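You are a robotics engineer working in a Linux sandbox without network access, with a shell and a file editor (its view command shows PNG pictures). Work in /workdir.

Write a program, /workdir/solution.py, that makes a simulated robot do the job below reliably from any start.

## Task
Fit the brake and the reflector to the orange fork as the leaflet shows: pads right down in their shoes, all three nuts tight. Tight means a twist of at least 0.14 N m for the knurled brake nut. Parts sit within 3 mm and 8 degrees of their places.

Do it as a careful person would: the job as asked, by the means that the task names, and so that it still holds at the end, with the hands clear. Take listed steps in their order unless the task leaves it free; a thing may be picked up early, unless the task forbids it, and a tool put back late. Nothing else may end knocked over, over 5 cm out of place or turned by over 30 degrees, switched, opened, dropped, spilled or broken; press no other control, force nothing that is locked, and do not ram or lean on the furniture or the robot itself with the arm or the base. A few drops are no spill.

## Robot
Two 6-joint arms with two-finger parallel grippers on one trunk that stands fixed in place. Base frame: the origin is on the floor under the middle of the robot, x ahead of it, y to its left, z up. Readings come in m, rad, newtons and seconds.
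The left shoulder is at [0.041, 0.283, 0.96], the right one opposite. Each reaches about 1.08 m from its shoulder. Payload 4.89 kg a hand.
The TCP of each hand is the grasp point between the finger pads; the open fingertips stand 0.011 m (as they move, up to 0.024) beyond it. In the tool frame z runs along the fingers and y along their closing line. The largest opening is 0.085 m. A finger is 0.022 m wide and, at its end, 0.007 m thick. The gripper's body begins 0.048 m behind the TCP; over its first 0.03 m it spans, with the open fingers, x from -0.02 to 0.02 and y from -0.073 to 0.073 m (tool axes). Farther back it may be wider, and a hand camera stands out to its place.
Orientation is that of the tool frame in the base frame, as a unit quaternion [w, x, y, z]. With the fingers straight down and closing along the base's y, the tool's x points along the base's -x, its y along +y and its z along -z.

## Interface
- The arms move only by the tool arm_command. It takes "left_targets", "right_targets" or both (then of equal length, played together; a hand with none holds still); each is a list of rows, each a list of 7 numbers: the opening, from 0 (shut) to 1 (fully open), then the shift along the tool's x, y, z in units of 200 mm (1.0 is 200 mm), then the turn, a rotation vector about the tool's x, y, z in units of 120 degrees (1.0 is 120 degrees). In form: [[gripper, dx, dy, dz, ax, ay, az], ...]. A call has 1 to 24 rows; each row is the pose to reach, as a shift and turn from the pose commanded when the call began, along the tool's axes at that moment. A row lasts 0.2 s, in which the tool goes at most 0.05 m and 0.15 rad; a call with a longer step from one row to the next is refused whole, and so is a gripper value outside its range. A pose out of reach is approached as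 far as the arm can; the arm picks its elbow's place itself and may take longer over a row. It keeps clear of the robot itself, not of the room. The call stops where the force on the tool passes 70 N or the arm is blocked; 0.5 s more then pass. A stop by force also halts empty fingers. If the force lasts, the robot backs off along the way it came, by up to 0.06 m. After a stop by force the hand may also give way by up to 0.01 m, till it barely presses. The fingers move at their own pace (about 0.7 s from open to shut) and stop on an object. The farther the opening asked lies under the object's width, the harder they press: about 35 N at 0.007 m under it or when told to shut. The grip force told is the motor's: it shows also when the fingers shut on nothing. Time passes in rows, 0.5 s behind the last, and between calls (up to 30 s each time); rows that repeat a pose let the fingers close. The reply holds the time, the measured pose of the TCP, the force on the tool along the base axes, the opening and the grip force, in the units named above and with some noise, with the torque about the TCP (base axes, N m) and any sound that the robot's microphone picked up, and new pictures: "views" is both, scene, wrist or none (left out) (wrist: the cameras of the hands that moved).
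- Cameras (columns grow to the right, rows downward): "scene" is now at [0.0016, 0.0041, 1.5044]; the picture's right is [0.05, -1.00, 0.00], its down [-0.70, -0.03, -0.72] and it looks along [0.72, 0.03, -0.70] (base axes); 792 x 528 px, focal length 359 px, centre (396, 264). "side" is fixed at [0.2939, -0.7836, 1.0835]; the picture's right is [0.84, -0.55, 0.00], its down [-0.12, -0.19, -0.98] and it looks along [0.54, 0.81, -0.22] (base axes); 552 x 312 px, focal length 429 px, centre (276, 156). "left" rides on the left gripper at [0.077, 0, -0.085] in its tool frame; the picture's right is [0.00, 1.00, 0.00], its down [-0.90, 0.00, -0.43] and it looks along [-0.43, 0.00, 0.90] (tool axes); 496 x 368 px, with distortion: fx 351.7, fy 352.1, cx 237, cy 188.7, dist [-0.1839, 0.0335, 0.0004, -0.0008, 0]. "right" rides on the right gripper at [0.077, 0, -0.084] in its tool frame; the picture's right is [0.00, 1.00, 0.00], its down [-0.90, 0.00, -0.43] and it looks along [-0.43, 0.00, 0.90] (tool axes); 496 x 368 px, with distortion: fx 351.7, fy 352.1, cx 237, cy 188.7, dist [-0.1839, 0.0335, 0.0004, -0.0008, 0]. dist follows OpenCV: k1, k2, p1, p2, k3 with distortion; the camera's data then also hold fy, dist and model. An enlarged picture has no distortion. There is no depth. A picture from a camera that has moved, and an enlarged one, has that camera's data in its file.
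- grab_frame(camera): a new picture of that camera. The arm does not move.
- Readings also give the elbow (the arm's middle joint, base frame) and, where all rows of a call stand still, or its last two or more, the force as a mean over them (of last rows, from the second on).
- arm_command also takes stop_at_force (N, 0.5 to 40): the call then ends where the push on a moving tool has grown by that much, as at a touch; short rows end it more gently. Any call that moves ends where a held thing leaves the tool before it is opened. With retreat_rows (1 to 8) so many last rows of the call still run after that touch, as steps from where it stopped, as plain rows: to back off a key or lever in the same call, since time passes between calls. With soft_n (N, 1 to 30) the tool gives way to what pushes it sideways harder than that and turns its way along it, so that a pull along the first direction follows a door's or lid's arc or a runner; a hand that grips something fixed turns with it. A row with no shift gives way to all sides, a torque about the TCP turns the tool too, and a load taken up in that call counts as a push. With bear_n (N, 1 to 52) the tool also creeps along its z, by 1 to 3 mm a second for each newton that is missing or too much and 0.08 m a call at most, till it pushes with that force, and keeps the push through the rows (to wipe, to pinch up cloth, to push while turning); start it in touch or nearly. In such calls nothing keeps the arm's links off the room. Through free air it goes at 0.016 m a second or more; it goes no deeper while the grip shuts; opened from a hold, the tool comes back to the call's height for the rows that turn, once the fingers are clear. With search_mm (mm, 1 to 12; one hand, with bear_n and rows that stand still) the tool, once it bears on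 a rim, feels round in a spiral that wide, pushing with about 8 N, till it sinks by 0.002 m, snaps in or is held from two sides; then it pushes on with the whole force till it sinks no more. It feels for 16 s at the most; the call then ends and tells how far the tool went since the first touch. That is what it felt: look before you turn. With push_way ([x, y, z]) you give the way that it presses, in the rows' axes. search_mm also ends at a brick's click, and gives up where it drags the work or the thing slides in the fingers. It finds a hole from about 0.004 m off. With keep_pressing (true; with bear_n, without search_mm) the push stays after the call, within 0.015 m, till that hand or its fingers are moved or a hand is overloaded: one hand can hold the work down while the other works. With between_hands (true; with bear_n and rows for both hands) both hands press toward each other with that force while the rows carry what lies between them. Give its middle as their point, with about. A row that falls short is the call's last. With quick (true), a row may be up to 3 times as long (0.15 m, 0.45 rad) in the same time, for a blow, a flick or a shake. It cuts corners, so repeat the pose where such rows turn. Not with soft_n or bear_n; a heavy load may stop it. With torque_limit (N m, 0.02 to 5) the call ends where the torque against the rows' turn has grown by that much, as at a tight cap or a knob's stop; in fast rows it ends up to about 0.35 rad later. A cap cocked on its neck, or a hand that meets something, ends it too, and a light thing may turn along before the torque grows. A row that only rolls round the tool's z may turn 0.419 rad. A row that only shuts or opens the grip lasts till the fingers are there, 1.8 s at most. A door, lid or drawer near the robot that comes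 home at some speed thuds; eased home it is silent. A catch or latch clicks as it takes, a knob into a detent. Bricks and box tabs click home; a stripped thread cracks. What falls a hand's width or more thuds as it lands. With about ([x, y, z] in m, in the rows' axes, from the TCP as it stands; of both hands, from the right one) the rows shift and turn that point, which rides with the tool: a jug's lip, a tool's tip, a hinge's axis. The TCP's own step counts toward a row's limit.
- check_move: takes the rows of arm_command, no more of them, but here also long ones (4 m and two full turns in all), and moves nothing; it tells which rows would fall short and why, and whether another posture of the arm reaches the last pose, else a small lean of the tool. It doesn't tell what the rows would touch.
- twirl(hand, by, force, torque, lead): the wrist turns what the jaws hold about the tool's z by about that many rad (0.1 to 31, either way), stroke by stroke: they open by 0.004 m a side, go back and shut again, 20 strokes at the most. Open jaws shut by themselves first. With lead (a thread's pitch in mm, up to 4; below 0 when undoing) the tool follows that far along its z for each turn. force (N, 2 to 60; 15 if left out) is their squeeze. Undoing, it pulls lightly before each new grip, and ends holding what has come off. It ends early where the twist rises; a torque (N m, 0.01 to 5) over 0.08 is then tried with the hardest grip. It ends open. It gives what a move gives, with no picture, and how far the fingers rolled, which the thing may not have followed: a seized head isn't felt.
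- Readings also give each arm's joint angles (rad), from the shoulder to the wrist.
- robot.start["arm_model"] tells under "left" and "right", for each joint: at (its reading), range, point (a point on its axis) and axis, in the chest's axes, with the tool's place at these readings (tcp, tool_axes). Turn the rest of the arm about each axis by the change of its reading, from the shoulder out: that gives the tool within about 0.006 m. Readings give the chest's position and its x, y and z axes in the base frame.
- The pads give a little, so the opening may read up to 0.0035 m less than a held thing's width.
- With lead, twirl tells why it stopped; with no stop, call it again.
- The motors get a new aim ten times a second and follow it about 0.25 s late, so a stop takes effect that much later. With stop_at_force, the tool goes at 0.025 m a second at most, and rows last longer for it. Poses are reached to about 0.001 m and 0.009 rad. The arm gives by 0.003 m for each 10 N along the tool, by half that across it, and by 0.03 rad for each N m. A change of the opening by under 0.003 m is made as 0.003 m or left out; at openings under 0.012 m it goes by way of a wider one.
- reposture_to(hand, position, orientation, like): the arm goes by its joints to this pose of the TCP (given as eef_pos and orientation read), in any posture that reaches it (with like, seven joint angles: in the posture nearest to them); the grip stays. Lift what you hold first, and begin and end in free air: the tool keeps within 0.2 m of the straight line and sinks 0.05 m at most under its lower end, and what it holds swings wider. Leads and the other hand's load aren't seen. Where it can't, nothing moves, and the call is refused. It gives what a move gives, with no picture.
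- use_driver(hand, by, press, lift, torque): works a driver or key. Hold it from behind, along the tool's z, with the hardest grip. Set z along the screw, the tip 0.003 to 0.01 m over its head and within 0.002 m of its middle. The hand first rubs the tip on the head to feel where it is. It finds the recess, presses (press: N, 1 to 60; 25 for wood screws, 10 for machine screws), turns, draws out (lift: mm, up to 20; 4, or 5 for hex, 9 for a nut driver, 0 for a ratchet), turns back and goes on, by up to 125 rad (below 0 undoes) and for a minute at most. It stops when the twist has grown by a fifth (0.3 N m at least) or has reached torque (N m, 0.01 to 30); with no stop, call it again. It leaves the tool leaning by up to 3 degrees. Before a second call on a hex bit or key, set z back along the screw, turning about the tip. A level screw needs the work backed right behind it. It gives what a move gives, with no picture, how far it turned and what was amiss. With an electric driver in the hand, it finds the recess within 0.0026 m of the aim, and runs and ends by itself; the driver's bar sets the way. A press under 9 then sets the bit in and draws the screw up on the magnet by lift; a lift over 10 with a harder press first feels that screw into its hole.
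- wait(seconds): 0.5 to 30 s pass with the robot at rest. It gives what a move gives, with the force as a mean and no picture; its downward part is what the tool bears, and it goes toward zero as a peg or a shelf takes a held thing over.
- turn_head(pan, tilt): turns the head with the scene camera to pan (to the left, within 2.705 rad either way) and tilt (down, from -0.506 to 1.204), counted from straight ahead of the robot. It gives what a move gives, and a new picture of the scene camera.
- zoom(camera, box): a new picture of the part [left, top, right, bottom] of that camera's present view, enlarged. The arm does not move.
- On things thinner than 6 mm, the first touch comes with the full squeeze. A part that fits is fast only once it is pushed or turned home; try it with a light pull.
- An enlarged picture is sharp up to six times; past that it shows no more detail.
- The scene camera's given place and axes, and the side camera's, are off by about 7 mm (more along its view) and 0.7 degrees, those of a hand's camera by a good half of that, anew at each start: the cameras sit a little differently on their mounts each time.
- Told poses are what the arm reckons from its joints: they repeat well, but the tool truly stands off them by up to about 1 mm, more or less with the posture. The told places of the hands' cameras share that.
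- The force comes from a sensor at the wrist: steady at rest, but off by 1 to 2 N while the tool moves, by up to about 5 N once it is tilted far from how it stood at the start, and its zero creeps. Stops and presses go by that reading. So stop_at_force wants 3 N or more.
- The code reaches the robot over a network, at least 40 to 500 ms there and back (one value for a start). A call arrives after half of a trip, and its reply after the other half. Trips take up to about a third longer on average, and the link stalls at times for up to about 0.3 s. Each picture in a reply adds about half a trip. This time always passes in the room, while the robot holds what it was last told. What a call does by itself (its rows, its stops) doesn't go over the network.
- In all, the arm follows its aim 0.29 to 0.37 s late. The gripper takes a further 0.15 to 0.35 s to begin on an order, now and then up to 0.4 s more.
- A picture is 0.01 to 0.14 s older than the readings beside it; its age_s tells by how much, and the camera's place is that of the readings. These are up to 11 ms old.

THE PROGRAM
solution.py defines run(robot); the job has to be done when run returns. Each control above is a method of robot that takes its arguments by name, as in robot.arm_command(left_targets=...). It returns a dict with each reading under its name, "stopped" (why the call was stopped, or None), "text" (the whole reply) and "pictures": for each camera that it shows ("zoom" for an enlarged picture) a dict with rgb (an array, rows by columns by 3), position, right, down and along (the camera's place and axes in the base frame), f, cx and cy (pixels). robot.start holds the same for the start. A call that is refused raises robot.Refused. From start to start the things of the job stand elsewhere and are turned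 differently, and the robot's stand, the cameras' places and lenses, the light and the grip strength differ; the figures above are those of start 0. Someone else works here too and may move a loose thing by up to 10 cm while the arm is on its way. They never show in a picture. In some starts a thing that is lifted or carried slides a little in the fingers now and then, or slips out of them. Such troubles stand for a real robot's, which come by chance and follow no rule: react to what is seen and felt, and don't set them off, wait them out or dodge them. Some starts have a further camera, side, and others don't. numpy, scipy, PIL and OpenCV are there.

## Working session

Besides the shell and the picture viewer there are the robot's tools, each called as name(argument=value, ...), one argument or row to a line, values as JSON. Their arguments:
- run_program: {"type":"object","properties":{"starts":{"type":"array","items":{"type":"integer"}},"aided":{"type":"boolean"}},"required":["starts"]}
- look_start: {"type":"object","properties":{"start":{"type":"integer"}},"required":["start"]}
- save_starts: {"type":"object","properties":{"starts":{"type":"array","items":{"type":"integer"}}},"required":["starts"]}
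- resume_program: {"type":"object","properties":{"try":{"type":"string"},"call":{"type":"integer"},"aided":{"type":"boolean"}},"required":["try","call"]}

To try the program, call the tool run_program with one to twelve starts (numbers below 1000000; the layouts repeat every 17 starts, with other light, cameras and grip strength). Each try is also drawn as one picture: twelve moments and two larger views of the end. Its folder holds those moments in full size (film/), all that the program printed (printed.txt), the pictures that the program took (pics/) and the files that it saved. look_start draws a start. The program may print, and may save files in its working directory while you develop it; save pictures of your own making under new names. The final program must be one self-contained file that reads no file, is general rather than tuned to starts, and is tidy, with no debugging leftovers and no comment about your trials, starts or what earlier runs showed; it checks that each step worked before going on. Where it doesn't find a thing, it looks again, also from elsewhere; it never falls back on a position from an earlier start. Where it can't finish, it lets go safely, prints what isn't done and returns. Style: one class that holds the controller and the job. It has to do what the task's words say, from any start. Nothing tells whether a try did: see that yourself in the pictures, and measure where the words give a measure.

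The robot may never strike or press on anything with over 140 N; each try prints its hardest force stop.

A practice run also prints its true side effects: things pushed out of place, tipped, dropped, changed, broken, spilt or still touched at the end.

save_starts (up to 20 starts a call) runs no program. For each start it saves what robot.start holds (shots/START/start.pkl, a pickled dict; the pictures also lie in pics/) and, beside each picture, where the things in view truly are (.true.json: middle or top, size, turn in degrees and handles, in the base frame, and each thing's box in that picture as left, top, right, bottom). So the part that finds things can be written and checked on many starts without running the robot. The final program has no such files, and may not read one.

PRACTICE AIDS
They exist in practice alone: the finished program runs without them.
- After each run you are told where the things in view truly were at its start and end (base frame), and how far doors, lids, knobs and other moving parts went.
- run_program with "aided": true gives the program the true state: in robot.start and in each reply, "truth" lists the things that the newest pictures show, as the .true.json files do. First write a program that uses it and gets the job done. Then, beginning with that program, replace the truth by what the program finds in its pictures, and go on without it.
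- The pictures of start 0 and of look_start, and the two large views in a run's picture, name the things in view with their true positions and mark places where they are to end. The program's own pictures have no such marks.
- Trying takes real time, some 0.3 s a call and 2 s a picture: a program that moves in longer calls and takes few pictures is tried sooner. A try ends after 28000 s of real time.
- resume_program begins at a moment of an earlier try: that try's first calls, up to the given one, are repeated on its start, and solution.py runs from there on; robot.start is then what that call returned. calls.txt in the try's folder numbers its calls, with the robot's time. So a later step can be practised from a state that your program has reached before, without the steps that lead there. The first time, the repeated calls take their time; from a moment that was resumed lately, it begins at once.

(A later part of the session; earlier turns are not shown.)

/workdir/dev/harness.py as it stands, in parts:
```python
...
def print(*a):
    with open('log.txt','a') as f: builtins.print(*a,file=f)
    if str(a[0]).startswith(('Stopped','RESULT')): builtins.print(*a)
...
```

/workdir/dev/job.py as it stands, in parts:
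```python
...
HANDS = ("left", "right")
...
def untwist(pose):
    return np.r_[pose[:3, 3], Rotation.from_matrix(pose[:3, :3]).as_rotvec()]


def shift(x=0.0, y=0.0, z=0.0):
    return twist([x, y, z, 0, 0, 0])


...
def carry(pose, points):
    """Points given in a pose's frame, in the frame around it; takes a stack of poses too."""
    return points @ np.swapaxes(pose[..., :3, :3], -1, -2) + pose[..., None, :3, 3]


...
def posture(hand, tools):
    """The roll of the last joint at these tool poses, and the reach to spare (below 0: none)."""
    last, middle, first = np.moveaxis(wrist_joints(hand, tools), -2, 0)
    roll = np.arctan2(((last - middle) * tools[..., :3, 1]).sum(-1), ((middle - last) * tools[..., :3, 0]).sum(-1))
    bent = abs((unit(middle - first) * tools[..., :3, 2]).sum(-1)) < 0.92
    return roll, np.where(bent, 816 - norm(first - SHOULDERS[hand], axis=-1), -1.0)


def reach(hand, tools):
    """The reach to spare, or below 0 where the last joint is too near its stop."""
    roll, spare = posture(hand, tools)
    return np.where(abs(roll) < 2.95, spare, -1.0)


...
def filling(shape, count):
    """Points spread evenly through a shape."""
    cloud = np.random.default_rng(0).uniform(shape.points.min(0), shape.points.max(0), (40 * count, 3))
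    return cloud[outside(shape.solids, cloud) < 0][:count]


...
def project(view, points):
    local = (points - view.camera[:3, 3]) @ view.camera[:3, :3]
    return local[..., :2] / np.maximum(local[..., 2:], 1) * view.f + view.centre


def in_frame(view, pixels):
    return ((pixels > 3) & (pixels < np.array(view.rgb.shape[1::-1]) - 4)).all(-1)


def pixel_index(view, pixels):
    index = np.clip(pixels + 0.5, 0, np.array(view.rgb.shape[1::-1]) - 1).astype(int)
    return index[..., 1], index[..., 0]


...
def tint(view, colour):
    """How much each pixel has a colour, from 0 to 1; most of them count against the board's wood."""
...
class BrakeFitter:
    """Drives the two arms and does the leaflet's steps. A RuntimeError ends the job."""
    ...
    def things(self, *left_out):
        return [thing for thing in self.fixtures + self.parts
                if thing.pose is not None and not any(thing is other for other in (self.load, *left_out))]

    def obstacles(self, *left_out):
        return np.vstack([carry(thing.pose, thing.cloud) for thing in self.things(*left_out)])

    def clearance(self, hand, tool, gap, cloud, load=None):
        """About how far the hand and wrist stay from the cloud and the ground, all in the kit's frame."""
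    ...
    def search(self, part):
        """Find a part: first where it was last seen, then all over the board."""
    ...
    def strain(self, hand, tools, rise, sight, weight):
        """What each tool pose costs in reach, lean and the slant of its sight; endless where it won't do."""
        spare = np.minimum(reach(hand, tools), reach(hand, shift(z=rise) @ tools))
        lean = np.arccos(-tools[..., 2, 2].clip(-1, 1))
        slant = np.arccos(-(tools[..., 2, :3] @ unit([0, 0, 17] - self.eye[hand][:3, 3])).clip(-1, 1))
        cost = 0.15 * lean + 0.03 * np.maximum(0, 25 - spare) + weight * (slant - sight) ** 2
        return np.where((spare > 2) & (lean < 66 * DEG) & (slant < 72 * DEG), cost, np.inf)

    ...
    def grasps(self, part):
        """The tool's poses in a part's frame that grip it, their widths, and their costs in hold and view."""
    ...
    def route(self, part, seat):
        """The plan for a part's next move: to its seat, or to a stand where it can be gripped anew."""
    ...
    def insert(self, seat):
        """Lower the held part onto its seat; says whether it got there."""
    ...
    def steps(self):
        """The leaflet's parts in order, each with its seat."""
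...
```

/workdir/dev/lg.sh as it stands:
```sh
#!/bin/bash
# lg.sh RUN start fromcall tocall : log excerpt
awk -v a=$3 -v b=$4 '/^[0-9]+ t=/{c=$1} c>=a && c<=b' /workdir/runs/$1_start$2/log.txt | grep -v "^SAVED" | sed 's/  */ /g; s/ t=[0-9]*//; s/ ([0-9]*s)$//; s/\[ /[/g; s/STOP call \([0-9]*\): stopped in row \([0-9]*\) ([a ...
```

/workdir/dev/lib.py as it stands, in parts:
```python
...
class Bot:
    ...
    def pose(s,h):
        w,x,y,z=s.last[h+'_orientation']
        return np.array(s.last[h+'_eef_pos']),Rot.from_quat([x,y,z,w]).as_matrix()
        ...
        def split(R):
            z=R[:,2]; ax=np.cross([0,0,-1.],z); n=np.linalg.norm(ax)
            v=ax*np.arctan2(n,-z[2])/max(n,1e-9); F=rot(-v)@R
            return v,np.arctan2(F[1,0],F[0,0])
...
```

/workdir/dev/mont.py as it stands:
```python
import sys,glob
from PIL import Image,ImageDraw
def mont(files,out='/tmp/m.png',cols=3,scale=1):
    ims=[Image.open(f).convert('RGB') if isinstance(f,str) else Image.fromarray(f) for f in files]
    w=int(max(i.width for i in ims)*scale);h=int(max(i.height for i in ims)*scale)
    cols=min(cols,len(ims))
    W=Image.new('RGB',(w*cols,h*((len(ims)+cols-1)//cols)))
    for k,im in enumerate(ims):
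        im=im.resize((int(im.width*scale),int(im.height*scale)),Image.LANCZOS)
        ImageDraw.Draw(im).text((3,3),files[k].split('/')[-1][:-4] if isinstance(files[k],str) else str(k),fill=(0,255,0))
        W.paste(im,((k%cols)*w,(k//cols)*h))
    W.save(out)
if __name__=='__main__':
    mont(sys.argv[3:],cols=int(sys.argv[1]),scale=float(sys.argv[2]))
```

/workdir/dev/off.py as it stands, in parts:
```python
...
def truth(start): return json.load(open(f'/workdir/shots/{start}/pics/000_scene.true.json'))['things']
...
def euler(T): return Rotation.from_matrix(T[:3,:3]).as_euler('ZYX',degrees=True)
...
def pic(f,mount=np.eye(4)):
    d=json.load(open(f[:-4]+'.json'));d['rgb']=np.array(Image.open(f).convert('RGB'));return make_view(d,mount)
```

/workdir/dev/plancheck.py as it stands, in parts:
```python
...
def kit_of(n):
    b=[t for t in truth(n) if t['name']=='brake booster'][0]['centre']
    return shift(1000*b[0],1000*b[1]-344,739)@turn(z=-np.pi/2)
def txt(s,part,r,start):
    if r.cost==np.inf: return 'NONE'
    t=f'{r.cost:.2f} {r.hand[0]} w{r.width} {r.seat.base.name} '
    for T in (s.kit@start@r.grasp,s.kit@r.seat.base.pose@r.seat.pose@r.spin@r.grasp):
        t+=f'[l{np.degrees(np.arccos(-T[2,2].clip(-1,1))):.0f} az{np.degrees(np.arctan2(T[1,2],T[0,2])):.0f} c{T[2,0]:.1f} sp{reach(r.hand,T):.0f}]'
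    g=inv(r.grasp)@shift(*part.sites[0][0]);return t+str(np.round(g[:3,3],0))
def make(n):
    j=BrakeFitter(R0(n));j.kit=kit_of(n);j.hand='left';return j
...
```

View /tmp/m.png

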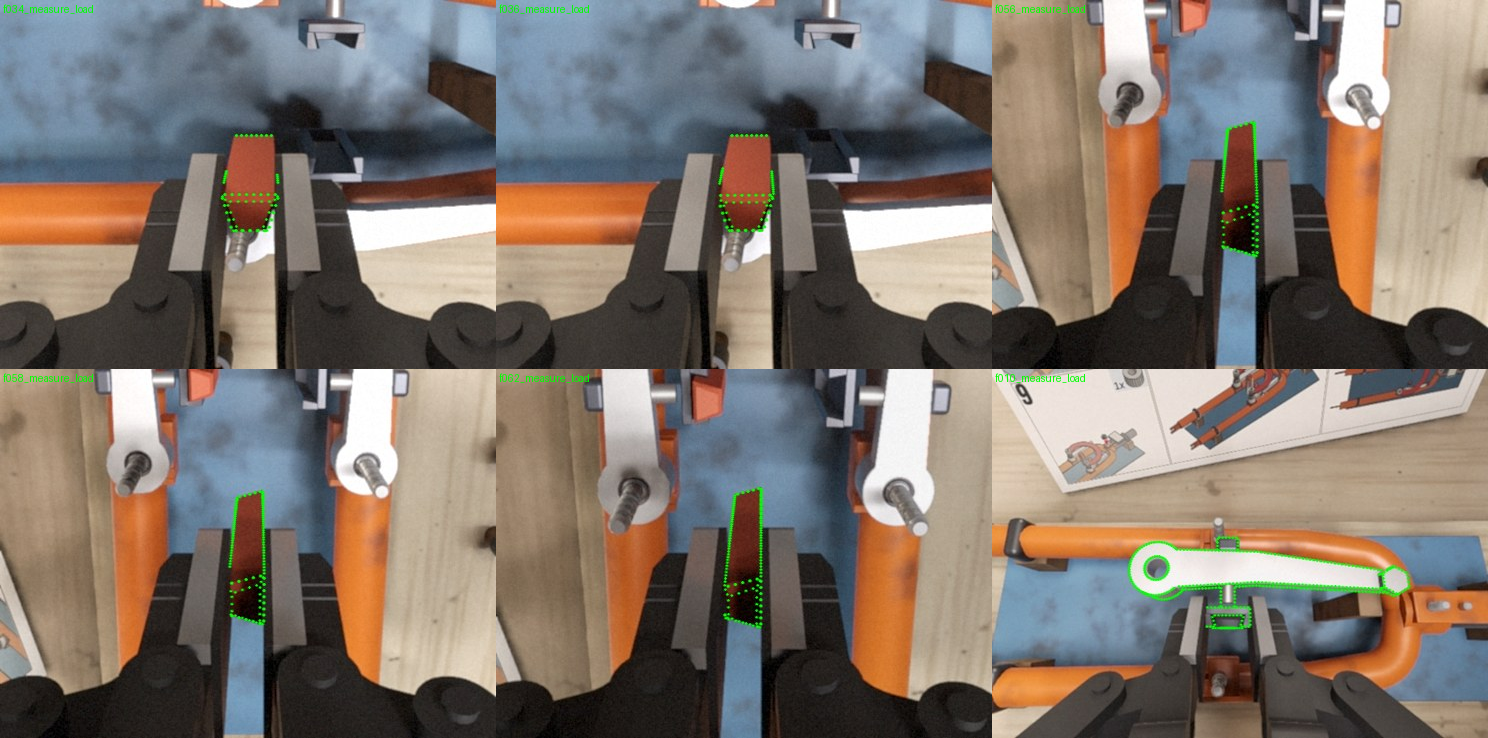

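```bash
cd /workdir/dev && cat > /tmp/a.py <<'E'
import sys; sys.path.insert(0,'/workdir/dev')
from plancheck import *
for n in range(17):
    K=kit_of(n);s=f'{n} kit {K[:2,3]} '
    for t in truth(n):
        if 'arm' in t['name']: s+=f" | {t['name'][:6]} {carry(inv(K),1000*np.array([t['centre']]))[0]} yaw {(t['yaw']+90+180)%360-180:.0f} tilt {t['tilt']}"
    print(s)
E
python3 /tmp/a.py; ls ../runs/024_start3 | grep -v "^f[0-9]" ; cat ../runs/024_start3/printed.txt | head -20; ./lg.sh 024 3 30 60 | head -30
```

```text
0 kit [885. -35.]  | cradle [-379. -155.    4.] yaw 106 tilt 55 | clamp  [ 179. -196.    6.] yaw -2 tilt 54
1 kit [885.  65.]  | cradle [-280. -181.    4.] yaw -180 tilt 55 | clamp  [ 375. -112.    6.] yaw 155 tilt 54
2 kit [935. 115.]  | cradle [-393. -143.    4.] yaw 134 tilt 55 | clamp  [ 284. -223.    3.] yaw 138 tilt 63
3 kit [935.  65.]  | cradle [-348. -131.    4.] yaw -111 tilt 55 | clamp  [ 117. -220.    2.] yaw -9 tilt 44
4 kit [935. 115.]  | cradle [-360. -208.    2.] yaw -42 tilt 57 | clamp  [ 348. -130.    6.] yaw 112 tilt 54
5 kit [935.  15.]  | cradle [-304. -175.    4.] yaw 168 tilt 55 | clamp  [421. -74.  -1.] yaw -170 tilt 52
6 kit [935.  65.]  | cradle [-318. -138.   28.] yaw -57 tilt 7 | clamp  [ 376. -125.    6.] yaw 126 tilt 54
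7 kit [885.  65.]  | cradle [-278. -148.   31.] yaw -148 tilt 4 | clamp  [ 332. -124.   31.] yaw 77 tilt 11
8 kit [935.  15.]  | cradle [-351. -208.    4.] yaw -174 tilt 55 | clamp  [ 151. -218.    2.] yaw -2 tilt 44
9 kit [935.  15.]  | cradle [-297. -213.    4.] yaw 78 tilt 55 | clamp  [ 165. -215.    2.] yaw 24 tilt 44
10 kit [885. 115.]  | cradle [-270.  -98.    4.] yaw -180 tilt 55 | clamp  [ 319. -186.    6.] yaw -14 tilt 54
11 kit [985.  15.]  | cradle [-389. -159.    4.] yaw -91 tilt 55 | clamp  [ 313. -240.    2.] yaw -38 tilt 44
12 kit [935.  15.]  | cradle [-335. -150.   25.] yaw -179 tilt 8 | clamp  [ 316. -132.   33.] yaw -38 tilt 2
13 kit [885.  65.]  | cradle [-318. -160.    4.] yaw 129 tilt 55 | clamp  [ 326. -208.    6.] yaw -125 tilt 54
14 kit [885.  65.]  | cradle [-281. -145.   30.] yaw 135 tilt 15 | clamp  [ 345. -169.   18.] yaw 102 tilt 46
15 kit [935. 115.]  | cradle [-364. -201.    4.] yaw -138 tilt 55 | clamp  [ 296. -222.    1.] yaw 171 tilt 64
16 kit [935. 165.]  | cradle [-271. -180.    4.] yaw 158 tilt 55 | clamp  [ 404. -144.    3.] yaw -146 tilt 62
calls.txt
film
film.png
log.txt
pics
printed.txt
solution.py
Stopped: the clamp arm is nowhere to be seen. Not fitted: clamp arm, cradle arm, pad, pad, washer, washer, sleeve, sleeve, booster, nut, nut, reflector, nut
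RESULT 0 866 153
36 calibrate : gap 85.3 F [-1. -0.8 -1.1]
 fit001 find_kit q=0.58 [-9.1 1.9 -1.4 0 0 0.6]
 fit002 find_kit q=0.57 [0. 0.1 -0.2 0 0 0.1]
42 find_kit : gap 85.3 F [-0.9 0 -1. ]
 fit003 spot q=0.20 [8.4 0.9 1.1 4.8 -1.4 -3.2]
 fit004 spot q=0.11 [1.2 -4.4 3.3 4.4 1.2 -0.5]
 fit005 spot q=0.13 [2.1 0.3 2.8 -14.6 4.3 -4. ]
42 spot clamp arm: False gap 85.3 F [-0.9 0 -1. ]
 fit006 spot q=0.61 [5.8 -6.1 -0.7 4.3 -1.6 7.9]
 fit007 spot q=0.19 [-1.3 -0.8 1. 0.8 3. -0.3]
 fit008 spot q=0.27 [-0.2 1.8 -0.3 7.1 0 2.3]
42 spot cradle arm: True gap 85.3 F [-0.9 0 -1. ]
42 survey : gap 85.3 F [-0.9 0 -1. ]
 fit009 search q=0.10 [-3.4 7. -1.8 0 2. 0.7]
 fit010 spot q=0.18 [0.9 5. -1.2 -10.2 -5.4 -0.2]
 fit011 spot q=0.17 [-5.8 0.2 2.1 0.7 0.6 0.9]
 fit012 spot q=0.12 [0 -2.9 -1.6 4.3 -2.9 0.4]
49 spot clamp arm: False gap 85.3 F [-0.3 -0.2 -0.3]
 fit013 search q=0.07 [1.7 2. -1. -0.2 -0.1 5.8]
 fit014 spot q=0.16 [3. 1.7 3.4 -13.6 -0.9 -0.3]
 fit015 spot q=0.18 [-0.2 -3.3 -1. -1.5 -0.8 0.5]
 fit016 spot q=0.11 [1.8 -0.8 2.6 -14.3 -3.9 -1. ]
55 spot clamp arm: False gap 85.3 F [0.1 -0.2 -0.3]
 fit017 search q=0.06 [1.2 0.2 -0.3 -0.2 0.7 2.1]
 fit018 spot q=0.14 [0.4 -1.7 0.6 -6.3 -2.4 -0.2]
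 fit019 spot q=0.16 [0.7 -2.1 2.2 2.6 2.9 0.8]
 fit020 spot q=0.14 [-0.9 -2.2 -1.4 -4.6 -0.3 1.4]
```

```bash
cd /workdir/runs/024_start1 && python3 -c "
import cv2,numpy as np
ims=[cv2.resize(cv2.imread(f)[110:290,110:440],None,fx=4,fy=4,interpolation=cv2.INTER_CUBIC) for f in ('f010_measure_load.jpg','f011_measure_load.jpg')]
cv2.imwrite('/tmp/m.png',np.vstack(ims))"; ls pics | head -40 | tr '\n' ' '; ls pics | wc -l
```

```text
000_left.json 000_left.png 000_right.json 000_right.png 000_scene.json 000_scene.png 000_side.json 000_side.png 004_scene.json 004_scene.png 006_zoom.json 006_zoom.png 009_zoom.json 009_zoom.png 011_zoom.json 011_zoom.png 013_zoom.json 013_zoom.png 016_zoom.json 016_zoom.png 018_zoom.json 018_zoom.png 021_zoom.json 021_zoom.png 023_zoom.json 023_zoom.png 027_zoom.json 027_zoom.png 029_zoom.json 029_zoom.png 032_zoom.json 032_zoom.png 034_zoom.json 034_zoom.png 036_zoom.json 036_zoom.png 039_zoom.json 039_zoom.png 041_zoom.json 041_zoom.png 204
```

View /tmp/m.png

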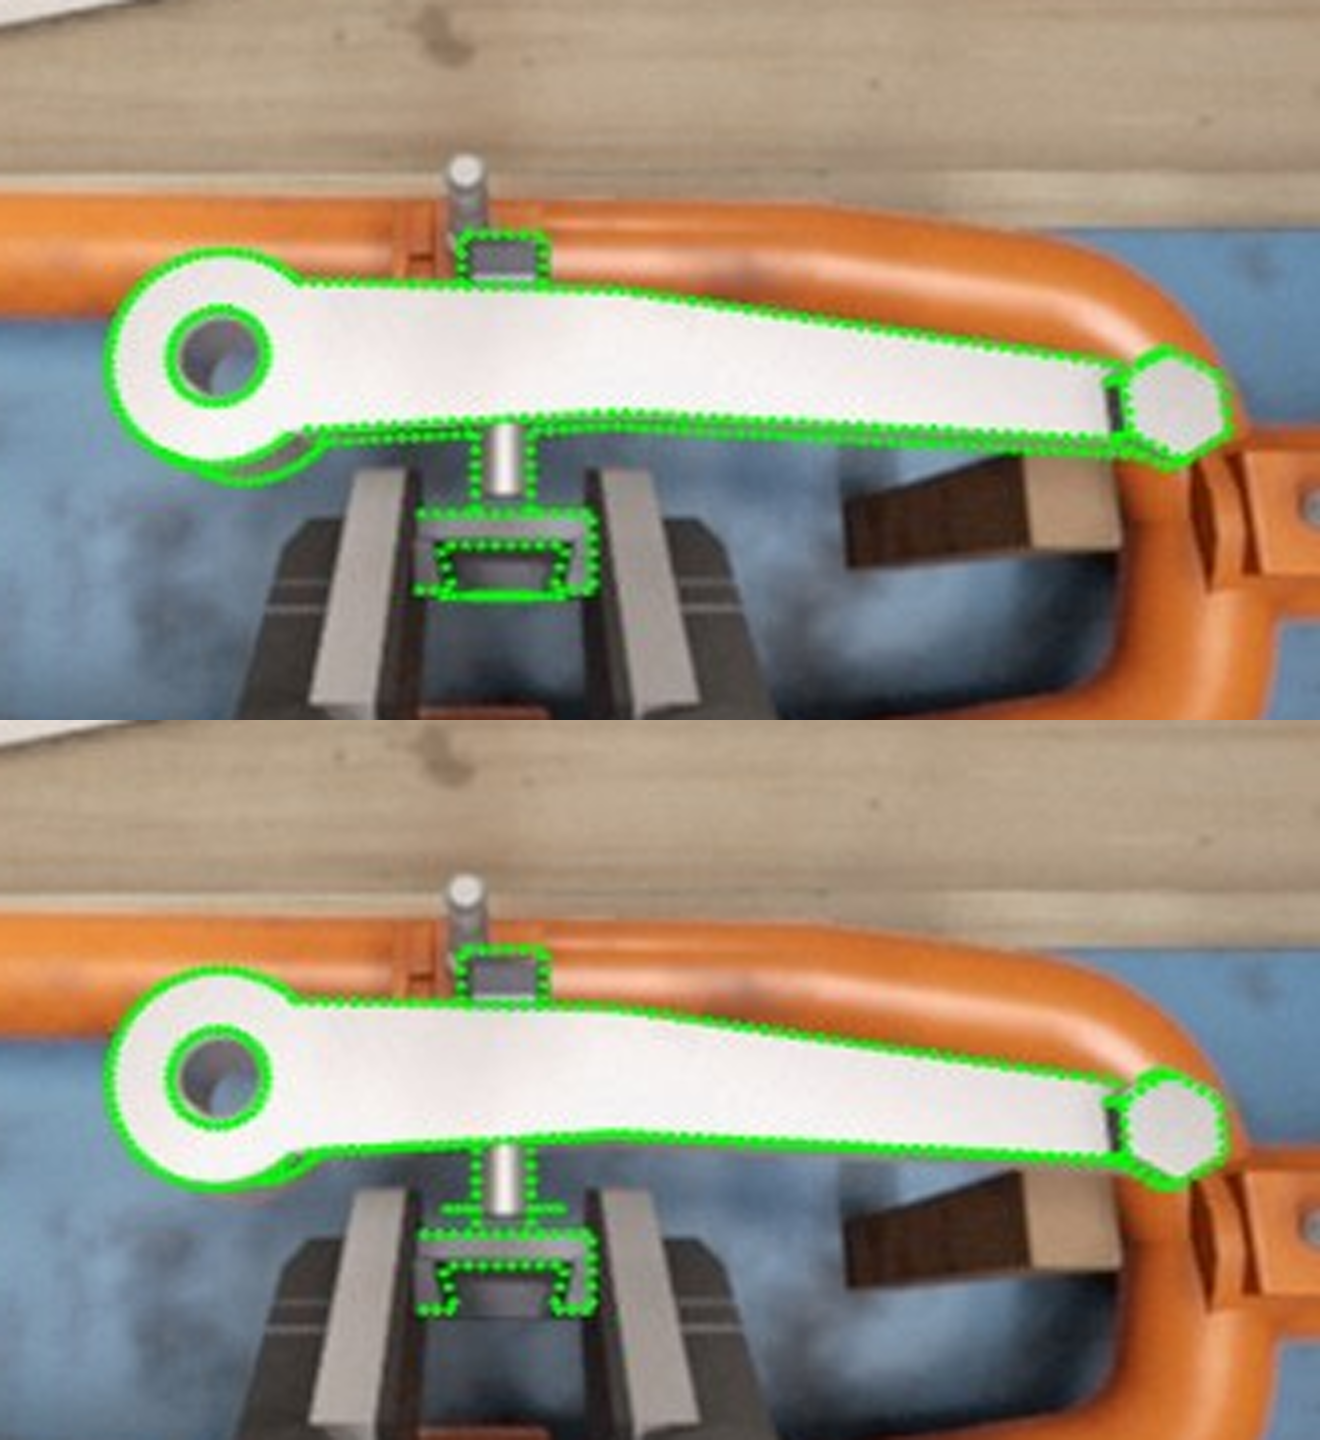

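```bash
cd /workdir; dev/lg.sh 024 16 168 215 | grep -v "check_seat q\|spot q" | cut -c1-150 | head -40; echo; dev/lg.sh 024 6 185 235 | grep -v "check_seat q\|spot q" | cut -c1-150| head -30; echo; dev/lg.sh 024 4 204 260 | grep -v "check_seat q\|spot q" | cut -c1-150| head -24
```

```text
173 TROUBLE in line_up: the pad can't be made out in the fingers
 fit055 find_kit q=0.52 [-9.6 0.4 0.1 0 0 1.2]
 fit056 find_kit q=0.52 [0.1 0.4 -0.4 0 0 0 ]
180 find_kit : gap 7.7 F [2.7 -2. 1.9]
 STOP 184 r9 force
186 let_go : gap 13.7 F [-1.2 -1.1 -0.6]
186 recover : gap 13.7 F [-1.2 -1.1 -0.6]
186 route pad: cost 1.80 left w7.9 seat clamp arm [lean 32 az 91 camz 0.5 spare 185][lean 30 az -90 camz 0.5 spare 14]
 fit057 take q=0.38 [-0.7 2.2 0 -0.3 0 0.3]
188 TROUBLE in take: the pad is not where it should be
 fit058 find_kit q=0.51 [-8.4 3.1 0.3 0 0. 0.4]
 fit059 find_kit q=0.51 [0.1 -0.1 -0.2 0 0 0.2]
197 find_kit : gap 84.7 F [2.2 -2.5 1.9]
197 recover : gap 84.7 F [2.2 -2.5 1.9]
 fit060 search q=0.25 [1.3 1. -1.7 1.1 2.3 -0.8]
203 spot pad: True gap 84.7 F [2. -1.5 0.8]
203 search pad: gap 84.7 F [2. -1.5 0.8]
203 TROUBLE in route: no grip takes the pad to its place
 fit064 find_kit q=0.51 [-7.9 3.4 0 0 0 0.2]
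 fit065 find_kit q=0.55 [0.2 0 -0.4 0 0. 0.2]
211 find_kit : gap 84.7 F [2.3 -2.8 1.1]
211 recover : gap 84.7 F [2.3 -2.8 1.1]
211 TROUBLE in route: no grip takes the pad to its place
 fit066 find_kit q=0.51 [-6.2 3.5 0.5 0 0 0.4]
 fit067 find_kit q=0.52 [0.1 -0.2 -0.2 0 0 0.2]

187 take pad: gap 7.5 F [-0.4 0.1 2.2]
 fit042 measure_load q=0.66 [-0.1 -0.6 -0.1 0 0. 0 ]
 fit043 measure_load q=0.67 [-0.2 -0.6 0 0. 0.1 0.2]
 fit044 measure_load q=0.66 [-0.2 -0.5 0.1 0 0.2 0.8]
 fit045 measure_base q=0.79 [0.1 -0.4 -0.7 0 0 -0.1]
193 TROUBLE in line_up: the pad has slid too far in the fingers
 fit046 find_kit q=0.52 [-30.6 2.5 1.2 0 0 0.9]
 fit047 find_kit q=0.53 [0.2 0.2 -0.6 0 0. -0.1]
200 find_kit : gap 7.5 F [0.1 0 2.5]
204 let_go : gap 14.1 F [0. 0.1 1.7]
204 recover : gap 14.1 F [0. 0.1 1.7]
204 route pad: cost 1.46 left w7.9 seat cradle arm [lean 33 az -90 camz 0.5 spare 217][lean 30 az -90 camz 0.5 spare 25]
 fit048 take q=0.43 [-0.7 -3.5 0 0.1 0 0 ]
210 take pad: gap 0.0 F [-0.1 0.4 2.1]
 fit049 find_kit q=0.52 [-9.6 3.3 0.4 0 0. 0.4]
 fit050 find_kit q=0.53 [0.3 -0.3 -0.4 0 0. 0.1]
219 find_kit : gap 85.2 F [-0.2 -0.4 1.9]
219 recover : gap 85.2 F [-0.2 -0.4 1.9]
 fit051 search q=0.21 [0.7 7.8 0.3 -2.5 -0.6 0.3]
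225 spot pad: True gap 85.2 F [-0.8 0.2 1.5]
225 search pad: gap 85.2 F [-0.8 0.2 1.5]
225 TROUBLE in route: no grip takes the pad to its place
 fit055 find_kit q=0.50 [-10.5 3.8 0.9 0 0 0.4]
 fit056 find_kit q=0.54 [0.2 0.2 -0.7 0 0. 0 ]
233 find_kit : gap 85.2 F [-0.3 -0.4 1.6]
233 recover : gap 85.2 F [-0.3 -0.4 1.6]
233 TROUBLE in route: no grip takes the pad to its place
 fit057 find_kit q=0.52 [-9.8 3.5 0 0. 0 0.1]
 fit058 find_kit q=0.56 [0.3 -0.3 -0.5 0 0. 0.2]

204 check_seat washer: gap 70.4 F [1.4 -0.9 -0.9]
204 put_on washer: gap 70.4 F [1.4 -0.9 -0.9]
204 route washer: cost 0.77 left w18 seat fork [lean 32 az -68 camz 0.5 spare 267][lean 32 az 15 camz 0.5 spare 135]
 fit056 take q=0.82 [0. -0.4 -0.2 0 0. 0 ]
212 take washer: gap 17.6 F [-0.6 0.7 0.2]
 fit057 measure_load q=0.79 [-0.2 -0.4 -0.1 0 0 0. ]
 fit058 measure_base q=0.71 [-0.2 -0.1 1.4 0 0. 0 ]
220 TROUBLE in line_up: the washer has slid too far in the fingers
 fit059 find_kit q=0.55 [-9.7 1.8 -1.4 0 0 1.1]
 fit060 find_kit q=0.60 [0.2 -0.1 -0.1 0 0. 0.2]
229 find_kit : gap 17.6 F [-0.3 1.2 0 ]
 STOP 231 r14 force
233 let_go : gap 23.7 F [-0.3 0.6 -0.6]
233 recover : gap 23.7 F [-0.3 0.6 -0.6]
233 route washer: cost 0.70 left w18 seat fork [lean 25 az 105 camz 0.4 spare 102][lean 25 az 15 camz 0.4 spare 117]
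 fit061 take q=0.84 [-0.8 0.1 -0.2 0 0 0 ]
240 take washer: gap 17.6 F [0.6 -1.6 1.1]
 fit062 measure_load q=0.80 [-0.4 -0.4 -0.1 0 0.1 0 ]
 fit063 measure_base q=0.60 [-0.2 -0.4 0.8 0 0 0 ]
246 TROUBLE in line_up: the washer has slid too far in the fingers
 fit064 find_kit q=0.54 [-9.5 1.9 -0.6 0 0 1.1]
 fit065 find_kit q=0.60 [0.2 0 -0.3 0 0. 0.1]
255 find_kit : gap 17.3 F [-0.9 1.3 0.1]
 STOP 258 r14 force
```

```bash
cd /workdir/runs; dev=../dev; ../dev/lg.sh 024 16 160 173 | cut -c1-150; python3 ../dev/mont.py 4 0.8 024_start16/f051_take.jpg 024_start16/f052_measure_load.jpg 024_start16/f057_take.jpg 024_start6/f041_take.jpg 024_start6/f042_measure_load.jpg 024_start6/f048_take.jpg 024_start4/f057_measure_load.jpg 024_start4/f058_measure_base.jpg
```

```text
166 take pad: gap 7.7 F [-1. -1. -0.2]
 fit052 measure_load q=0.33 [0.4 0.1 0.3 0 -0.2 0 ]
 fit053 measure_load q=0.42 [0.8 0.5 0.3 0 -0.7 -0.2]
 fit054 measure_load q=0.45 [0.9 0.5 0.2 0 -0.8 -0.6]
173 TROUBLE in line_up: the pad can't be made out in the fingers
 fit055 find_kit q=0.52 [-9.6 0.4 0.1 0 0 1.2]
 fit056 find_kit q=0.52 [0.1 0.4 -0.4 0 0 0 ]
```

View /tmp/m.png

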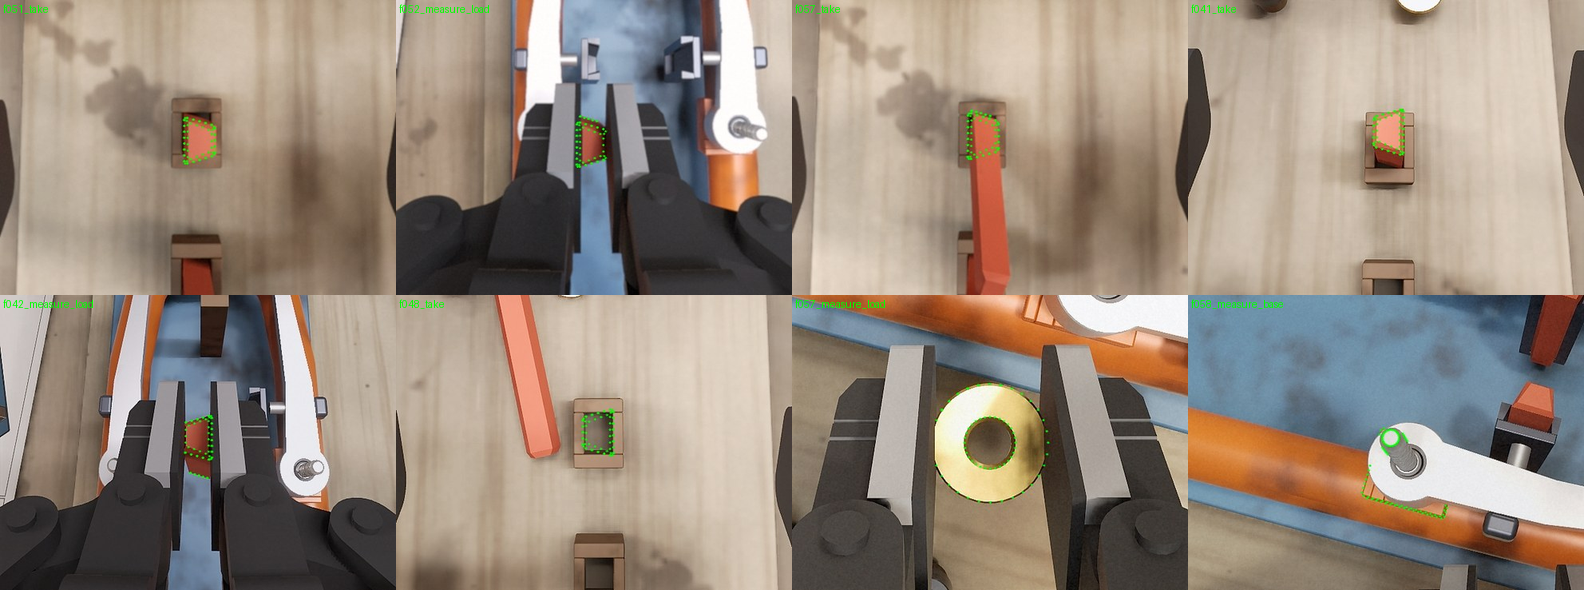

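```bash
cd /workdir/dev && cat > /tmp/a.py <<'E'
import sys; sys.path.insert(0,'/workdir/dev')
from plancheck import *
def load(run,n,c):
    j=make(n);d,parts,_,_=pickle.load(open(f'/workdir/runs/{run}_start{n}/state{c}.pkl','rb'));j.__dict__.update(d)
    for p,(p.pose,p.fitted,p.last_seen,held) in zip(j.parts,parts): pass
    return j
j=load('024',4,204);part,seat=j.steps()[5];r=j.route(part,seat);print(txt(j,part,r,part.pose))
for p in j.parts: print(p.name,untwist(p.pose)*[1,1,1,57.3,57.3,57.3])
home=seat.base.pose@seat.pose@shift(z=9)@r.spin@r.grasp
print(reach(r.hand,j.kit@shift(z=21)@home))
for t in j.things(part):
    print(t.name,[round(j.clearance(r.hand,home,g,carry(t.pose,t.cloud)),1) for g in (18,24)],end='; ')
E
python3 /tmp/a.py
```

```text
0.77 l w18 fork [l32 az-68 c0.5 sp267][l32 az15 c0.5 sp135][-4. -0. 17.]
clamp arm [-0.2  42.05 66.74  0.34  2.54 -0.47]
cradle arm [  0.32 -41.84  67.62  -0.21   2.58   0.21]
pad [  28.78   19.79   33.79   -4.43    1.68 -178.49]
pad [ 28.94 -18.72  33.95  -1.41   2.46  -0.22]
washer [ 0.32 42.12 82.41  0.06  0.    0.  ]
washer [ -17. -185.   12.    0.    0.    0.]
sleeve [ -65. -130.   12.    0.    0.    0.]
sleeve [ -17. -130.   12.    0.    0.    0.]
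nut [  50. -160.   12.    0.    0.    0.]
nut [ 100. -160.   12.    0.    0.    0.]
nut [ 150. -160.   12.    0.    0.    0.]
booster [-385.    0.   12.    0.    0.    0.]
reflector [331.   0.  10.   0.   0.   0.]
132.4730303519093
fork [np.float64(5.0), np.float64(8.0)]; jig [np.float64(45.5), np.float64(42.5)]; rest [np.float64(76.3), np.float64(76.6)]; rest [np.float64(76.3), np.float64(76.6)]; pocket [np.float64(76.3), np.float64(76.6)]; pocket [np.float64(76.3), np.float64(76.6)]; clamp arm [np.float64(76.3), np.float64(76.6)]; cradle arm [np.float64(-0.9), np.float64(1.5)]; pad [np.float64(76.3), np.float64(76.6)]; pad [np.float64(8.1), np.float64(7.8)]; washer [np.float64(76.3), np.float64(76.6)]; sleeve [np.float64(76.3), np.float64(76.6)]; sleeve [np.float64(76.3), np.float64(76.6)]; nut [np.float64(76.3), np.float64(76.6)]; nut [np.float64(76.3), np.float64(76.6)]; nut [np.float64(76.3), np.float64(76.6)]; booster [np.float64(76.3), np.float64(76.6)]; reflector [np.float64(76.3), np.float64(76.6)]; 
```

```bash
cd /workdir/dev && cat >> off.py <<'E'
import glob,re
class R0:
    def __init__(s,n): s.start=pickle.load(open(f'/workdir/shots/{n%17}/start.pkl','rb'))
def states(run,n): return sorted(int(re.search(r'state(\d+)',f)[1]) for f in glob.glob(f'/workdir/runs/{run}_start{n}/state*.pkl'))
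def load(run,n,c=None):
    j=BrakeFitter(R0(n));c=c or states(run,n)[0];d,parts,_,_=pickle.load(open(f'/workdir/runs/{run}_start{n}/state{c}.pkl','rb'));j.__dict__.update(d)
    for p,(p.pose,p.fitted,p.last_seen,held) in zip(j.parts,parts): pass
    return j
def zooms(run,n,c0,c1):
    return [f for f in sorted(glob.glob(f'/workdir/runs/{run}_start{n}/pics/*_zoom.png')) if c0<=int(os.path.basename(f).split('_')[0])<=c1]
E
cat > /tmp/a.py <<'E'
import sys; sys.path.insert(0,'/workdir/dev')
from off import *
for n in (0,1,2,4,5,6,7,10,11,12,16):
    j=load('024',n);k=j.kit;j2=BrakeFitter(R0(n))
    S={}
    sets={'wood':np.array([(x,-90,0.) for x in range(-200,200,20)]),'plate':np.array([(x,y,6.) for x in range(-140,60,20) for y in (-15,15)]),
      'fork':np.array([(x,y,58.) for x in range(-130,-30,10) for y in (-49,49)]),'table':np.array([(x,-260,-9.) for x in range(-400,400,40)])}
    for nm,ps in (('pad',j2.pads),('wash',j2.washers),('sleeve',j2.sleeves),('nut',j2.nuts),('boost',[j2.booster]),('refl',[j2.reflector])):
        sets[nm]=np.vstack([carry(p.pose,p.filling[(p.filling[:,2]>20) if nm=='pad' else (norm(p.filling[:,:2],axis=1)>5)]) for p in ps])
    for f in zooms('024',n,20,42):
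        v=pic(f,j.mount['left'])
        for nm,P in sets.items():
            px=project(v,carry(k,P));ok=in_frame(v,px)
            if ok.any(): S.setdefault(nm,[]).append(v.image[pixel_index(v,px[ok])])
    out=f'{n:2d}';w=None
    for nm in sets:
        if nm in S:
            c=np.vstack(S[nm]);h=np.c_[c[:,0]-c[:,1],c[:,1]-c[:,2]];m=np.median(h,0)
            if w is None: w=m;out+=f' wood {m[0]:.2f},{m[1]:.2f}'
            else: out+=f' {nm} {m[0]-w[0]:.2f},{m[1]-w[1]:.2f}'
    print(out)
E
python3 /tmp/a.py
```

```text
 0 wood 0.13,0.20 plate -0.32,-0.30 table 0.01,-0.00 pad 0.70,0.17 wash 0.07,0.32 sleeve 0.00,-0.05 boost 0.92,-0.04 refl -0.02,-0.13
 1 wood 0.08,0.14 plate -0.32,-0.28 table 0.02,0.01 pad 0.71,0.19 wash 0.07,0.29 sleeve 0.02,-0.00 boost 0.91,-0.02 refl -0.01,-0.09
 2 wood 0.09,0.16 plate -0.32,-0.27 fork 0.39,0.42 table 0.01,-0.00 pad 0.67,0.18 wash 0.06,0.29 sleeve -0.00,-0.05 nut -0.01,-0.04 boost 0.88,-0.02 refl -0.03,-0.09
 4 wood 0.07,0.13 table 0.01,0.02 pad 0.78,0.27 wash 0.06,0.28 sleeve 0.04,0.00 nut -0.00,0.00 boost 0.88,0.01 refl -0.02,-0.06
 5 wood 0.12,0.15 table 0.01,-0.01 pad 0.68,0.19 wash 0.07,0.33 sleeve 0.00,-0.04 nut -0.12,-0.15 boost 0.94,-0.03 refl -0.05,-0.11
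 6 wood 0.09,0.11 plate -0.31,-0.30 table 0.02,0.01 pad 0.77,0.19 wash 0.07,0.34 sleeve 0.01,-0.06 boost 0.92,-0.04 refl -0.02,-0.08
 7 wood 0.14,0.19 table 0.01,0.01 pad 0.66,0.17 wash 0.05,0.31 sleeve 0.04,-0.03 boost 0.93,-0.01 refl -0.04,-0.11
10 wood 0.11,0.16 plate -0.29,-0.30 table 0.02,0.02 pad 0.81,0.18 wash 0.08,0.37 sleeve 0.02,-0.02 nut -0.02,0.01 boost 0.93,-0.03 refl -0.06,-0.10
11 wood 0.03,0.10 plate -0.25,-0.24 table 0.02,0.00 pad 0.61,0.21 wash 0.03,0.24 sleeve 0.03,-0.01 boost 0.91,-0.01 refl 0.03,-0.05
12 wood 0.06,0.12 table 0.02,0.00 pad 0.64,0.16 wash 0.07,0.34 sleeve -0.00,-0.06 boost 0.97,-0.05 refl 0.03,-0.05
16 wood 0.07,0.09 table 0.01,0.00 pad 0.67,0.19 wash 0.06,0.25 sleeve 0.01,-0.04 nut -0.03,-0.00 boost 0.85,-0.02 refl -0.01,-0.04
```

```bash
cd /workdir/dev && cat > /tmp/a.py <<'E'
import sys; sys.path.insert(0,'/workdir/dev')
from off import *
ims=[]
for n,idx in ((3,(0,1,3)),(11,(2,)),(16,(4,))):
    fs=zooms('024',n,5,24)
    for i in idx:
        v=pic(fs[i]);ims.append(np.vstack([v.rgb,np.dstack([(255*tint(v,'grey')).astype('u1')]*3)]))
cv2.imwrite('/tmp/m.png',cv2.resize(np.hstack(ims)[...,::-1],None,fx=.7,fy=.7,interpolation=cv2.INTER_AREA))
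E
python3 /tmp/a.py
```

```text
(no output)
```

View /tmp/m.png

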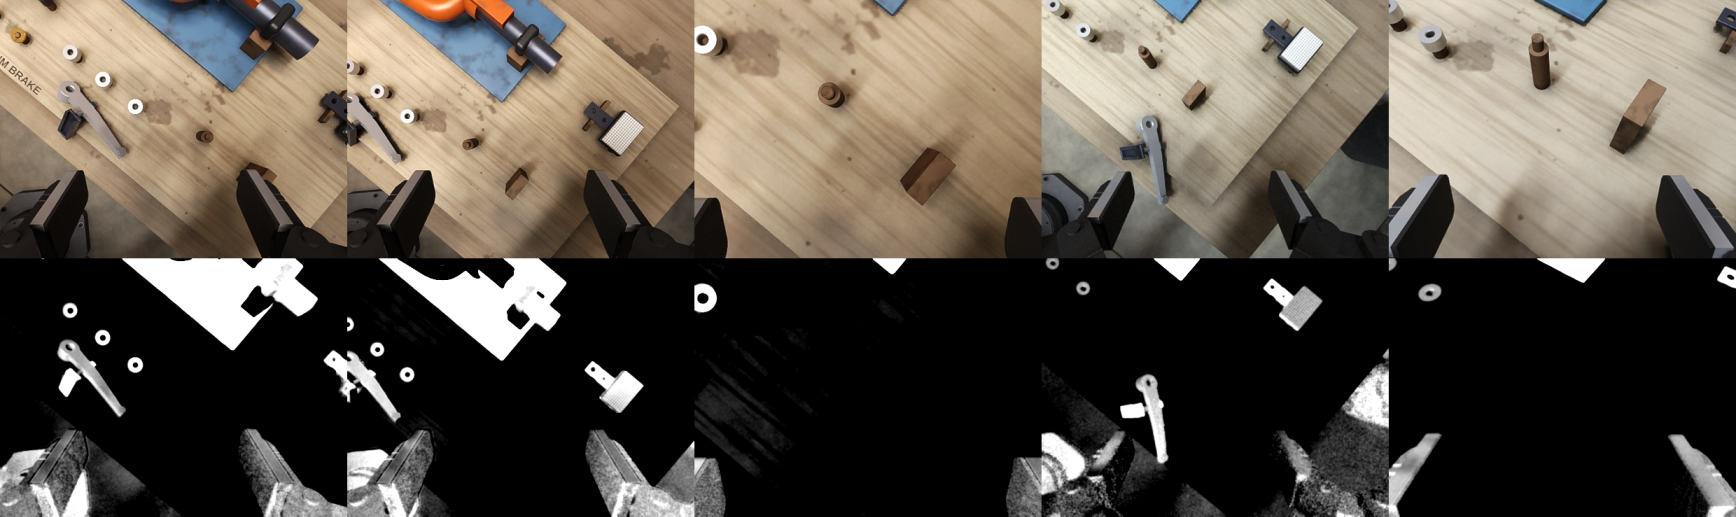

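```bash
cd /workdir/dev && cat > /tmp/a.py <<'E'
import sys; sys.path.insert(0,'/workdir/dev')
from off import *
for n,c in ((10,110),(11,106)):
    j=load('024',n,c);part,seat=j.steps()[1];print(n,part.pose[:3,3],euler(part.pose))
    G,W,L=j.grasps(part);cloud=np.vstack([j.obstacles(part),carry(part.pose,part.cloud)])
    for hand in HANDS:
        T=part.pose@G;pk=j.strain(hand,j.kit@T,40,0,.4);ok=np.flatnonzero(pk<np.inf)
        room=np.array([j.clearance(hand,T[g],W[g]+6,cloud) for g in ok]);good=ok[room>.8]
        print(' ',hand,'reach',len(ok),'clear',len(good), 'w',set(W[good]))
        for s in [seat]+part.stands:
            P=s.base.pose@s.pose;pl=j.strain(hand,j.kit@P@G[good],s.depth+5,0,1.2) if len(good) else np.array([])
            print('     ',s.base.name,(pl<np.inf).sum(),end='')
        print()
        print('    ',sorted({(round(np.degrees(np.arccos(-T[g][2,2]))),round(np.degrees(np.arctan2(T[g][1,2],T[g][0,2]))/10)*10,round(T[g][2,0],1).item(),round(np.degrees(np.arccos(-G[g][2,2])))) for g in good})[:24])
E
python3 /tmp/a.py
```

```text
10 [-222.55  -88.23   13.19] [-179.55    7.92   54.29]
  left reach 713 clear 112 w {np.int64(18)}
      fork 0      rest 0      rest 0
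     [(9, -30, 0.1, 50), (9, 20, -0.1, 57), (13, 50, -0.2, 65), (14, -60, 0.2, 43), (20, 70, -0.3, 72), (21, -70, 0.3, 35), (27, 70, -0.4, 80), (28, -70, 0.4, 27), (34, 80, -0.5, 88), (35, -80, 0.6, 20)]
  right reach 45 clear 0 w set()
      fork 0      rest 0      rest 0
     []
11 [-397.79 -112.56   13.61] [-90.93   8.28  54.46]
  left reach 1317 clear 354 w {np.int64(18)}
      fork 0      rest 0      rest 0
     [(8, 90, 0.0, 55), (9, 60, 0.1, 50), (9, 110, -0.1, 57), (11, 50, -0.1, 47), (12, 130, 0.1, 62), (13, 140, -0.2, 65), (15, 30, 0.2, 43), (17, 30, -0.2, 40), (18, 150, 0.3, 70), (20, 160, -0.3, 72), (21, 20, 0.3, 35), (23, 20, -0.4, 32), (24, 160, 0.4, 78), (27, 160, -0.4, 80), (28, 10, 0.4, 27), (31, 10, -0.5, 25), (32, 170, 0.5, 85), (34, 170, -0.5, 88), (35, 10, 0.6, 20), (39, 170, 0.6, 92), (46, 170, 0.7, 100), (53, 170, 0.8, 108)]
  right reach 0 clear 0 w set()
      fork 0      rest 0      rest 0
     []
```

```bash
cd /workdir/dev && cat > /tmp/a.py <<'E'
import sys; sys.path.insert(0,'/workdir/dev')
from off import *
for n,c in ((10,110),(11,106)):
    j=load('024',n,c);part,seat=j.steps()[1];hand='left'
    G,W,L=j.grasps(part);cloud=np.vstack([j.obstacles(part),carry(part.pose,part.cloud)])
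    print(n,j.robot.start['arm_model']['left']['joints'][-1]['range'] if 'joints' in j.robot.start['arm_model']['left'] else '')
    for g in range(1,420,7):
        T=j.kit@part.pose@G[g];P=j.kit@part.stands[0].base.pose@part.stands[0].pose@G[g]
        lp=np.degrees(np.arccos(-P[2,2]))
        if lp<62 and np.degrees(np.arccos(-T[2,2]))<66:
            f=lambda T:f'lean {np.degrees(np.arccos(-T[2,2])):.0f} az {np.degrees(np.arctan2(T[1,2],T[0,2])):.0f} c {T[2,0]:.1f} roll {posture(hand,T)[0]:.2f} sp {posture(hand,T)[1]:.0f}'
            print('  ',f(T),f'room {j.clearance(hand,part.pose@G[g],24,cloud):.1f}','|',f(P))
E
python3 /tmp/a.py
```

```text
10 
   lean 9 az -67 c -0.1 roll 0.15 sp 211 room 2.2 | lean 57 az 180 c -0.8 roll -3.06 sp -49
   lean 9 az -118 c 0.1 roll 0.16 sp 175 room 1.3 | lean 50 az 180 c -0.8 roll -3.04 sp -20
   lean 14 az -146 c 0.2 roll 0.17 sp 139 room 0.1 | lean 42 az 180 c -0.7 roll -3.02 sp 12
   lean 21 az -158 c 0.3 roll 0.18 sp 102 room -0.2 | lean 35 az 180 c -0.6 roll -3.00 sp 45
   lean 28 az -164 c 0.4 roll 0.18 sp 65 room -0.2 | lean 27 az 180 c -0.5 roll -2.99 sp 80
   lean 35 az -168 c 0.6 roll 0.18 sp 30 room -4.8 | lean 20 az 180 c -0.3 roll -2.97 sp 116
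   lean 42 az -171 c 0.7 roll 0.18 sp -4 room -9.6 | lean 12 az 180 c -0.2 roll -2.96 sp 152
   lean 50 az -173 c 0.8 roll 0.18 sp -36 room -74.5 | lean 5 az 180 c -0.1 roll -2.94 sp 189
   lean 57 az -174 c 0.8 roll 0.17 sp -66 room -109.8 | lean 3 az 0 c 0.0 roll -2.93 sp 225
   lean 65 az -176 c 0.9 roll 0.17 sp -94 room -147.2 | lean 10 az -0 c 0.2 roll -2.93 sp 259
   lean 60 az -175 c -0.9 roll -2.97 sp -76 room -122.0 | lean 5 az 0 c -0.1 roll 0.21 sp 236
   lean 52 az -173 c -0.8 roll -2.97 sp -46 room -86.0 | lean 2 az 180 c 0.0 roll 0.20 sp 201
   lean 45 az -172 c -0.7 roll -2.96 sp -15 room -52.5 | lean 10 az 180 c 0.2 roll 0.19 sp 164
   lean 38 az -169 c -0.6 roll -2.96 sp 19 room -6.6 | lean 17 az 180 c 0.3 roll 0.18 sp 128
   lean 30 az -166 c -0.5 roll -2.96 sp 53 room -1.8 | lean 25 az 180 c 0.4 roll 0.16 sp 92
   lean 23 az -161 c -0.4 roll -2.96 sp 90 room 0.0 | lean 32 az 180 c 0.5 roll 0.14 sp 57
   lean 16 az -151 c -0.2 roll -2.97 sp 126 room -0.4 | lean 40 az 180 c 0.6 roll 0.13 sp 23
   lean 10 az -130 c -0.1 roll -2.97 sp 163 room 0.9 | lean 47 az 180 c 0.7 roll 0.11 sp -9
   lean 8 az -84 c 0.0 roll -2.98 sp 199 room 1.9 | lean 55 az 180 c 0.8 roll 0.09 sp -39
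11 
   lean 9 az 19 c -0.1 roll -1.41 sp 182 room 2.2 | lean 57 az 180 c -0.8 roll -3.12 sp -155
   lean 9 az -29 c 0.1 roll -1.36 sp 182 room 1.2 | lean 50 az 180 c -0.8 roll -3.11 sp -126
   lean 15 az -57 c 0.2 roll -1.31 sp 180 room 0.1 | lean 42 az 180 c -0.7 roll -3.11 sp -94
   lean 21 az -69 c 0.3 roll -1.26 sp 176 room -0.2 | lean 35 az 180 c -0.6 roll -3.10 sp -61
   lean 28 az -75 c 0.4 roll -1.19 sp 170 room 0.5 | lean 27 az 180 c -0.5 roll -3.10 sp -26
   lean 35 az -79 c 0.6 roll -1.12 sp 162 room -749.3 | lean 20 az 180 c -0.3 roll -3.09 sp 10
   lean 43 az -82 c 0.7 roll -1.03 sp 152 room -759.8 | lean 12 az 180 c -0.2 roll -3.09 sp 46
   lean 50 az -84 c 0.8 roll -0.93 sp 140 room -771.6 | lean 5 az 180 c -0.1 roll -3.09 sp 83
   lean 57 az -86 c 0.8 roll -0.80 sp 125 room -846.3 | lean 3 az -0 c 0.0 roll -3.08 sp 118
   lean 65 az -87 c 0.9 roll -0.64 sp 105 room -859.7 | lean 10 az -0 c 0.2 roll -3.08 sp 152
   lean 60 az -86 c -0.9 roll 2.39 sp 119 room -850.6 | lean 5 az -0 c -0.1 roll 0.06 sp 130
   lean 52 az -85 c -0.8 roll 2.25 sp 135 room -775.8 | lean 2 az 180 c 0.0 roll 0.06 sp 95
   lean 45 az -83 c -0.7 roll 2.14 sp 149 room -763.6 | lean 10 az 180 c 0.2 roll 0.05 sp 58
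   lean 38 az -80 c -0.6 roll 2.05 sp 159 room -752.6 | lean 17 az 180 c 0.3 roll 0.05 sp 22
   lean 31 az -77 c -0.5 roll 1.97 sp 168 room 0.7 | lean 25 az 180 c 0.4 roll 0.04 sp -14
   lean 23 az -71 c -0.4 roll 1.90 sp 174 room 0.0 | lean 32 az 180 c 0.5 roll 0.04 sp -49
   lean 17 az -62 c -0.2 roll 1.85 sp 179 room -0.4 | lean 40 az 180 c 0.6 roll 0.04 sp -83
   lean 11 az -41 c -0.1 roll 1.79 sp 181 room 0.9 | lean 47 az 180 c 0.7 roll 0.03 sp -115
   lean 8 az 3 c 0.0 roll 1.75 sp 182 room 1.9 | lean 55 az 180 c 0.8 roll 0.03 sp -145
```

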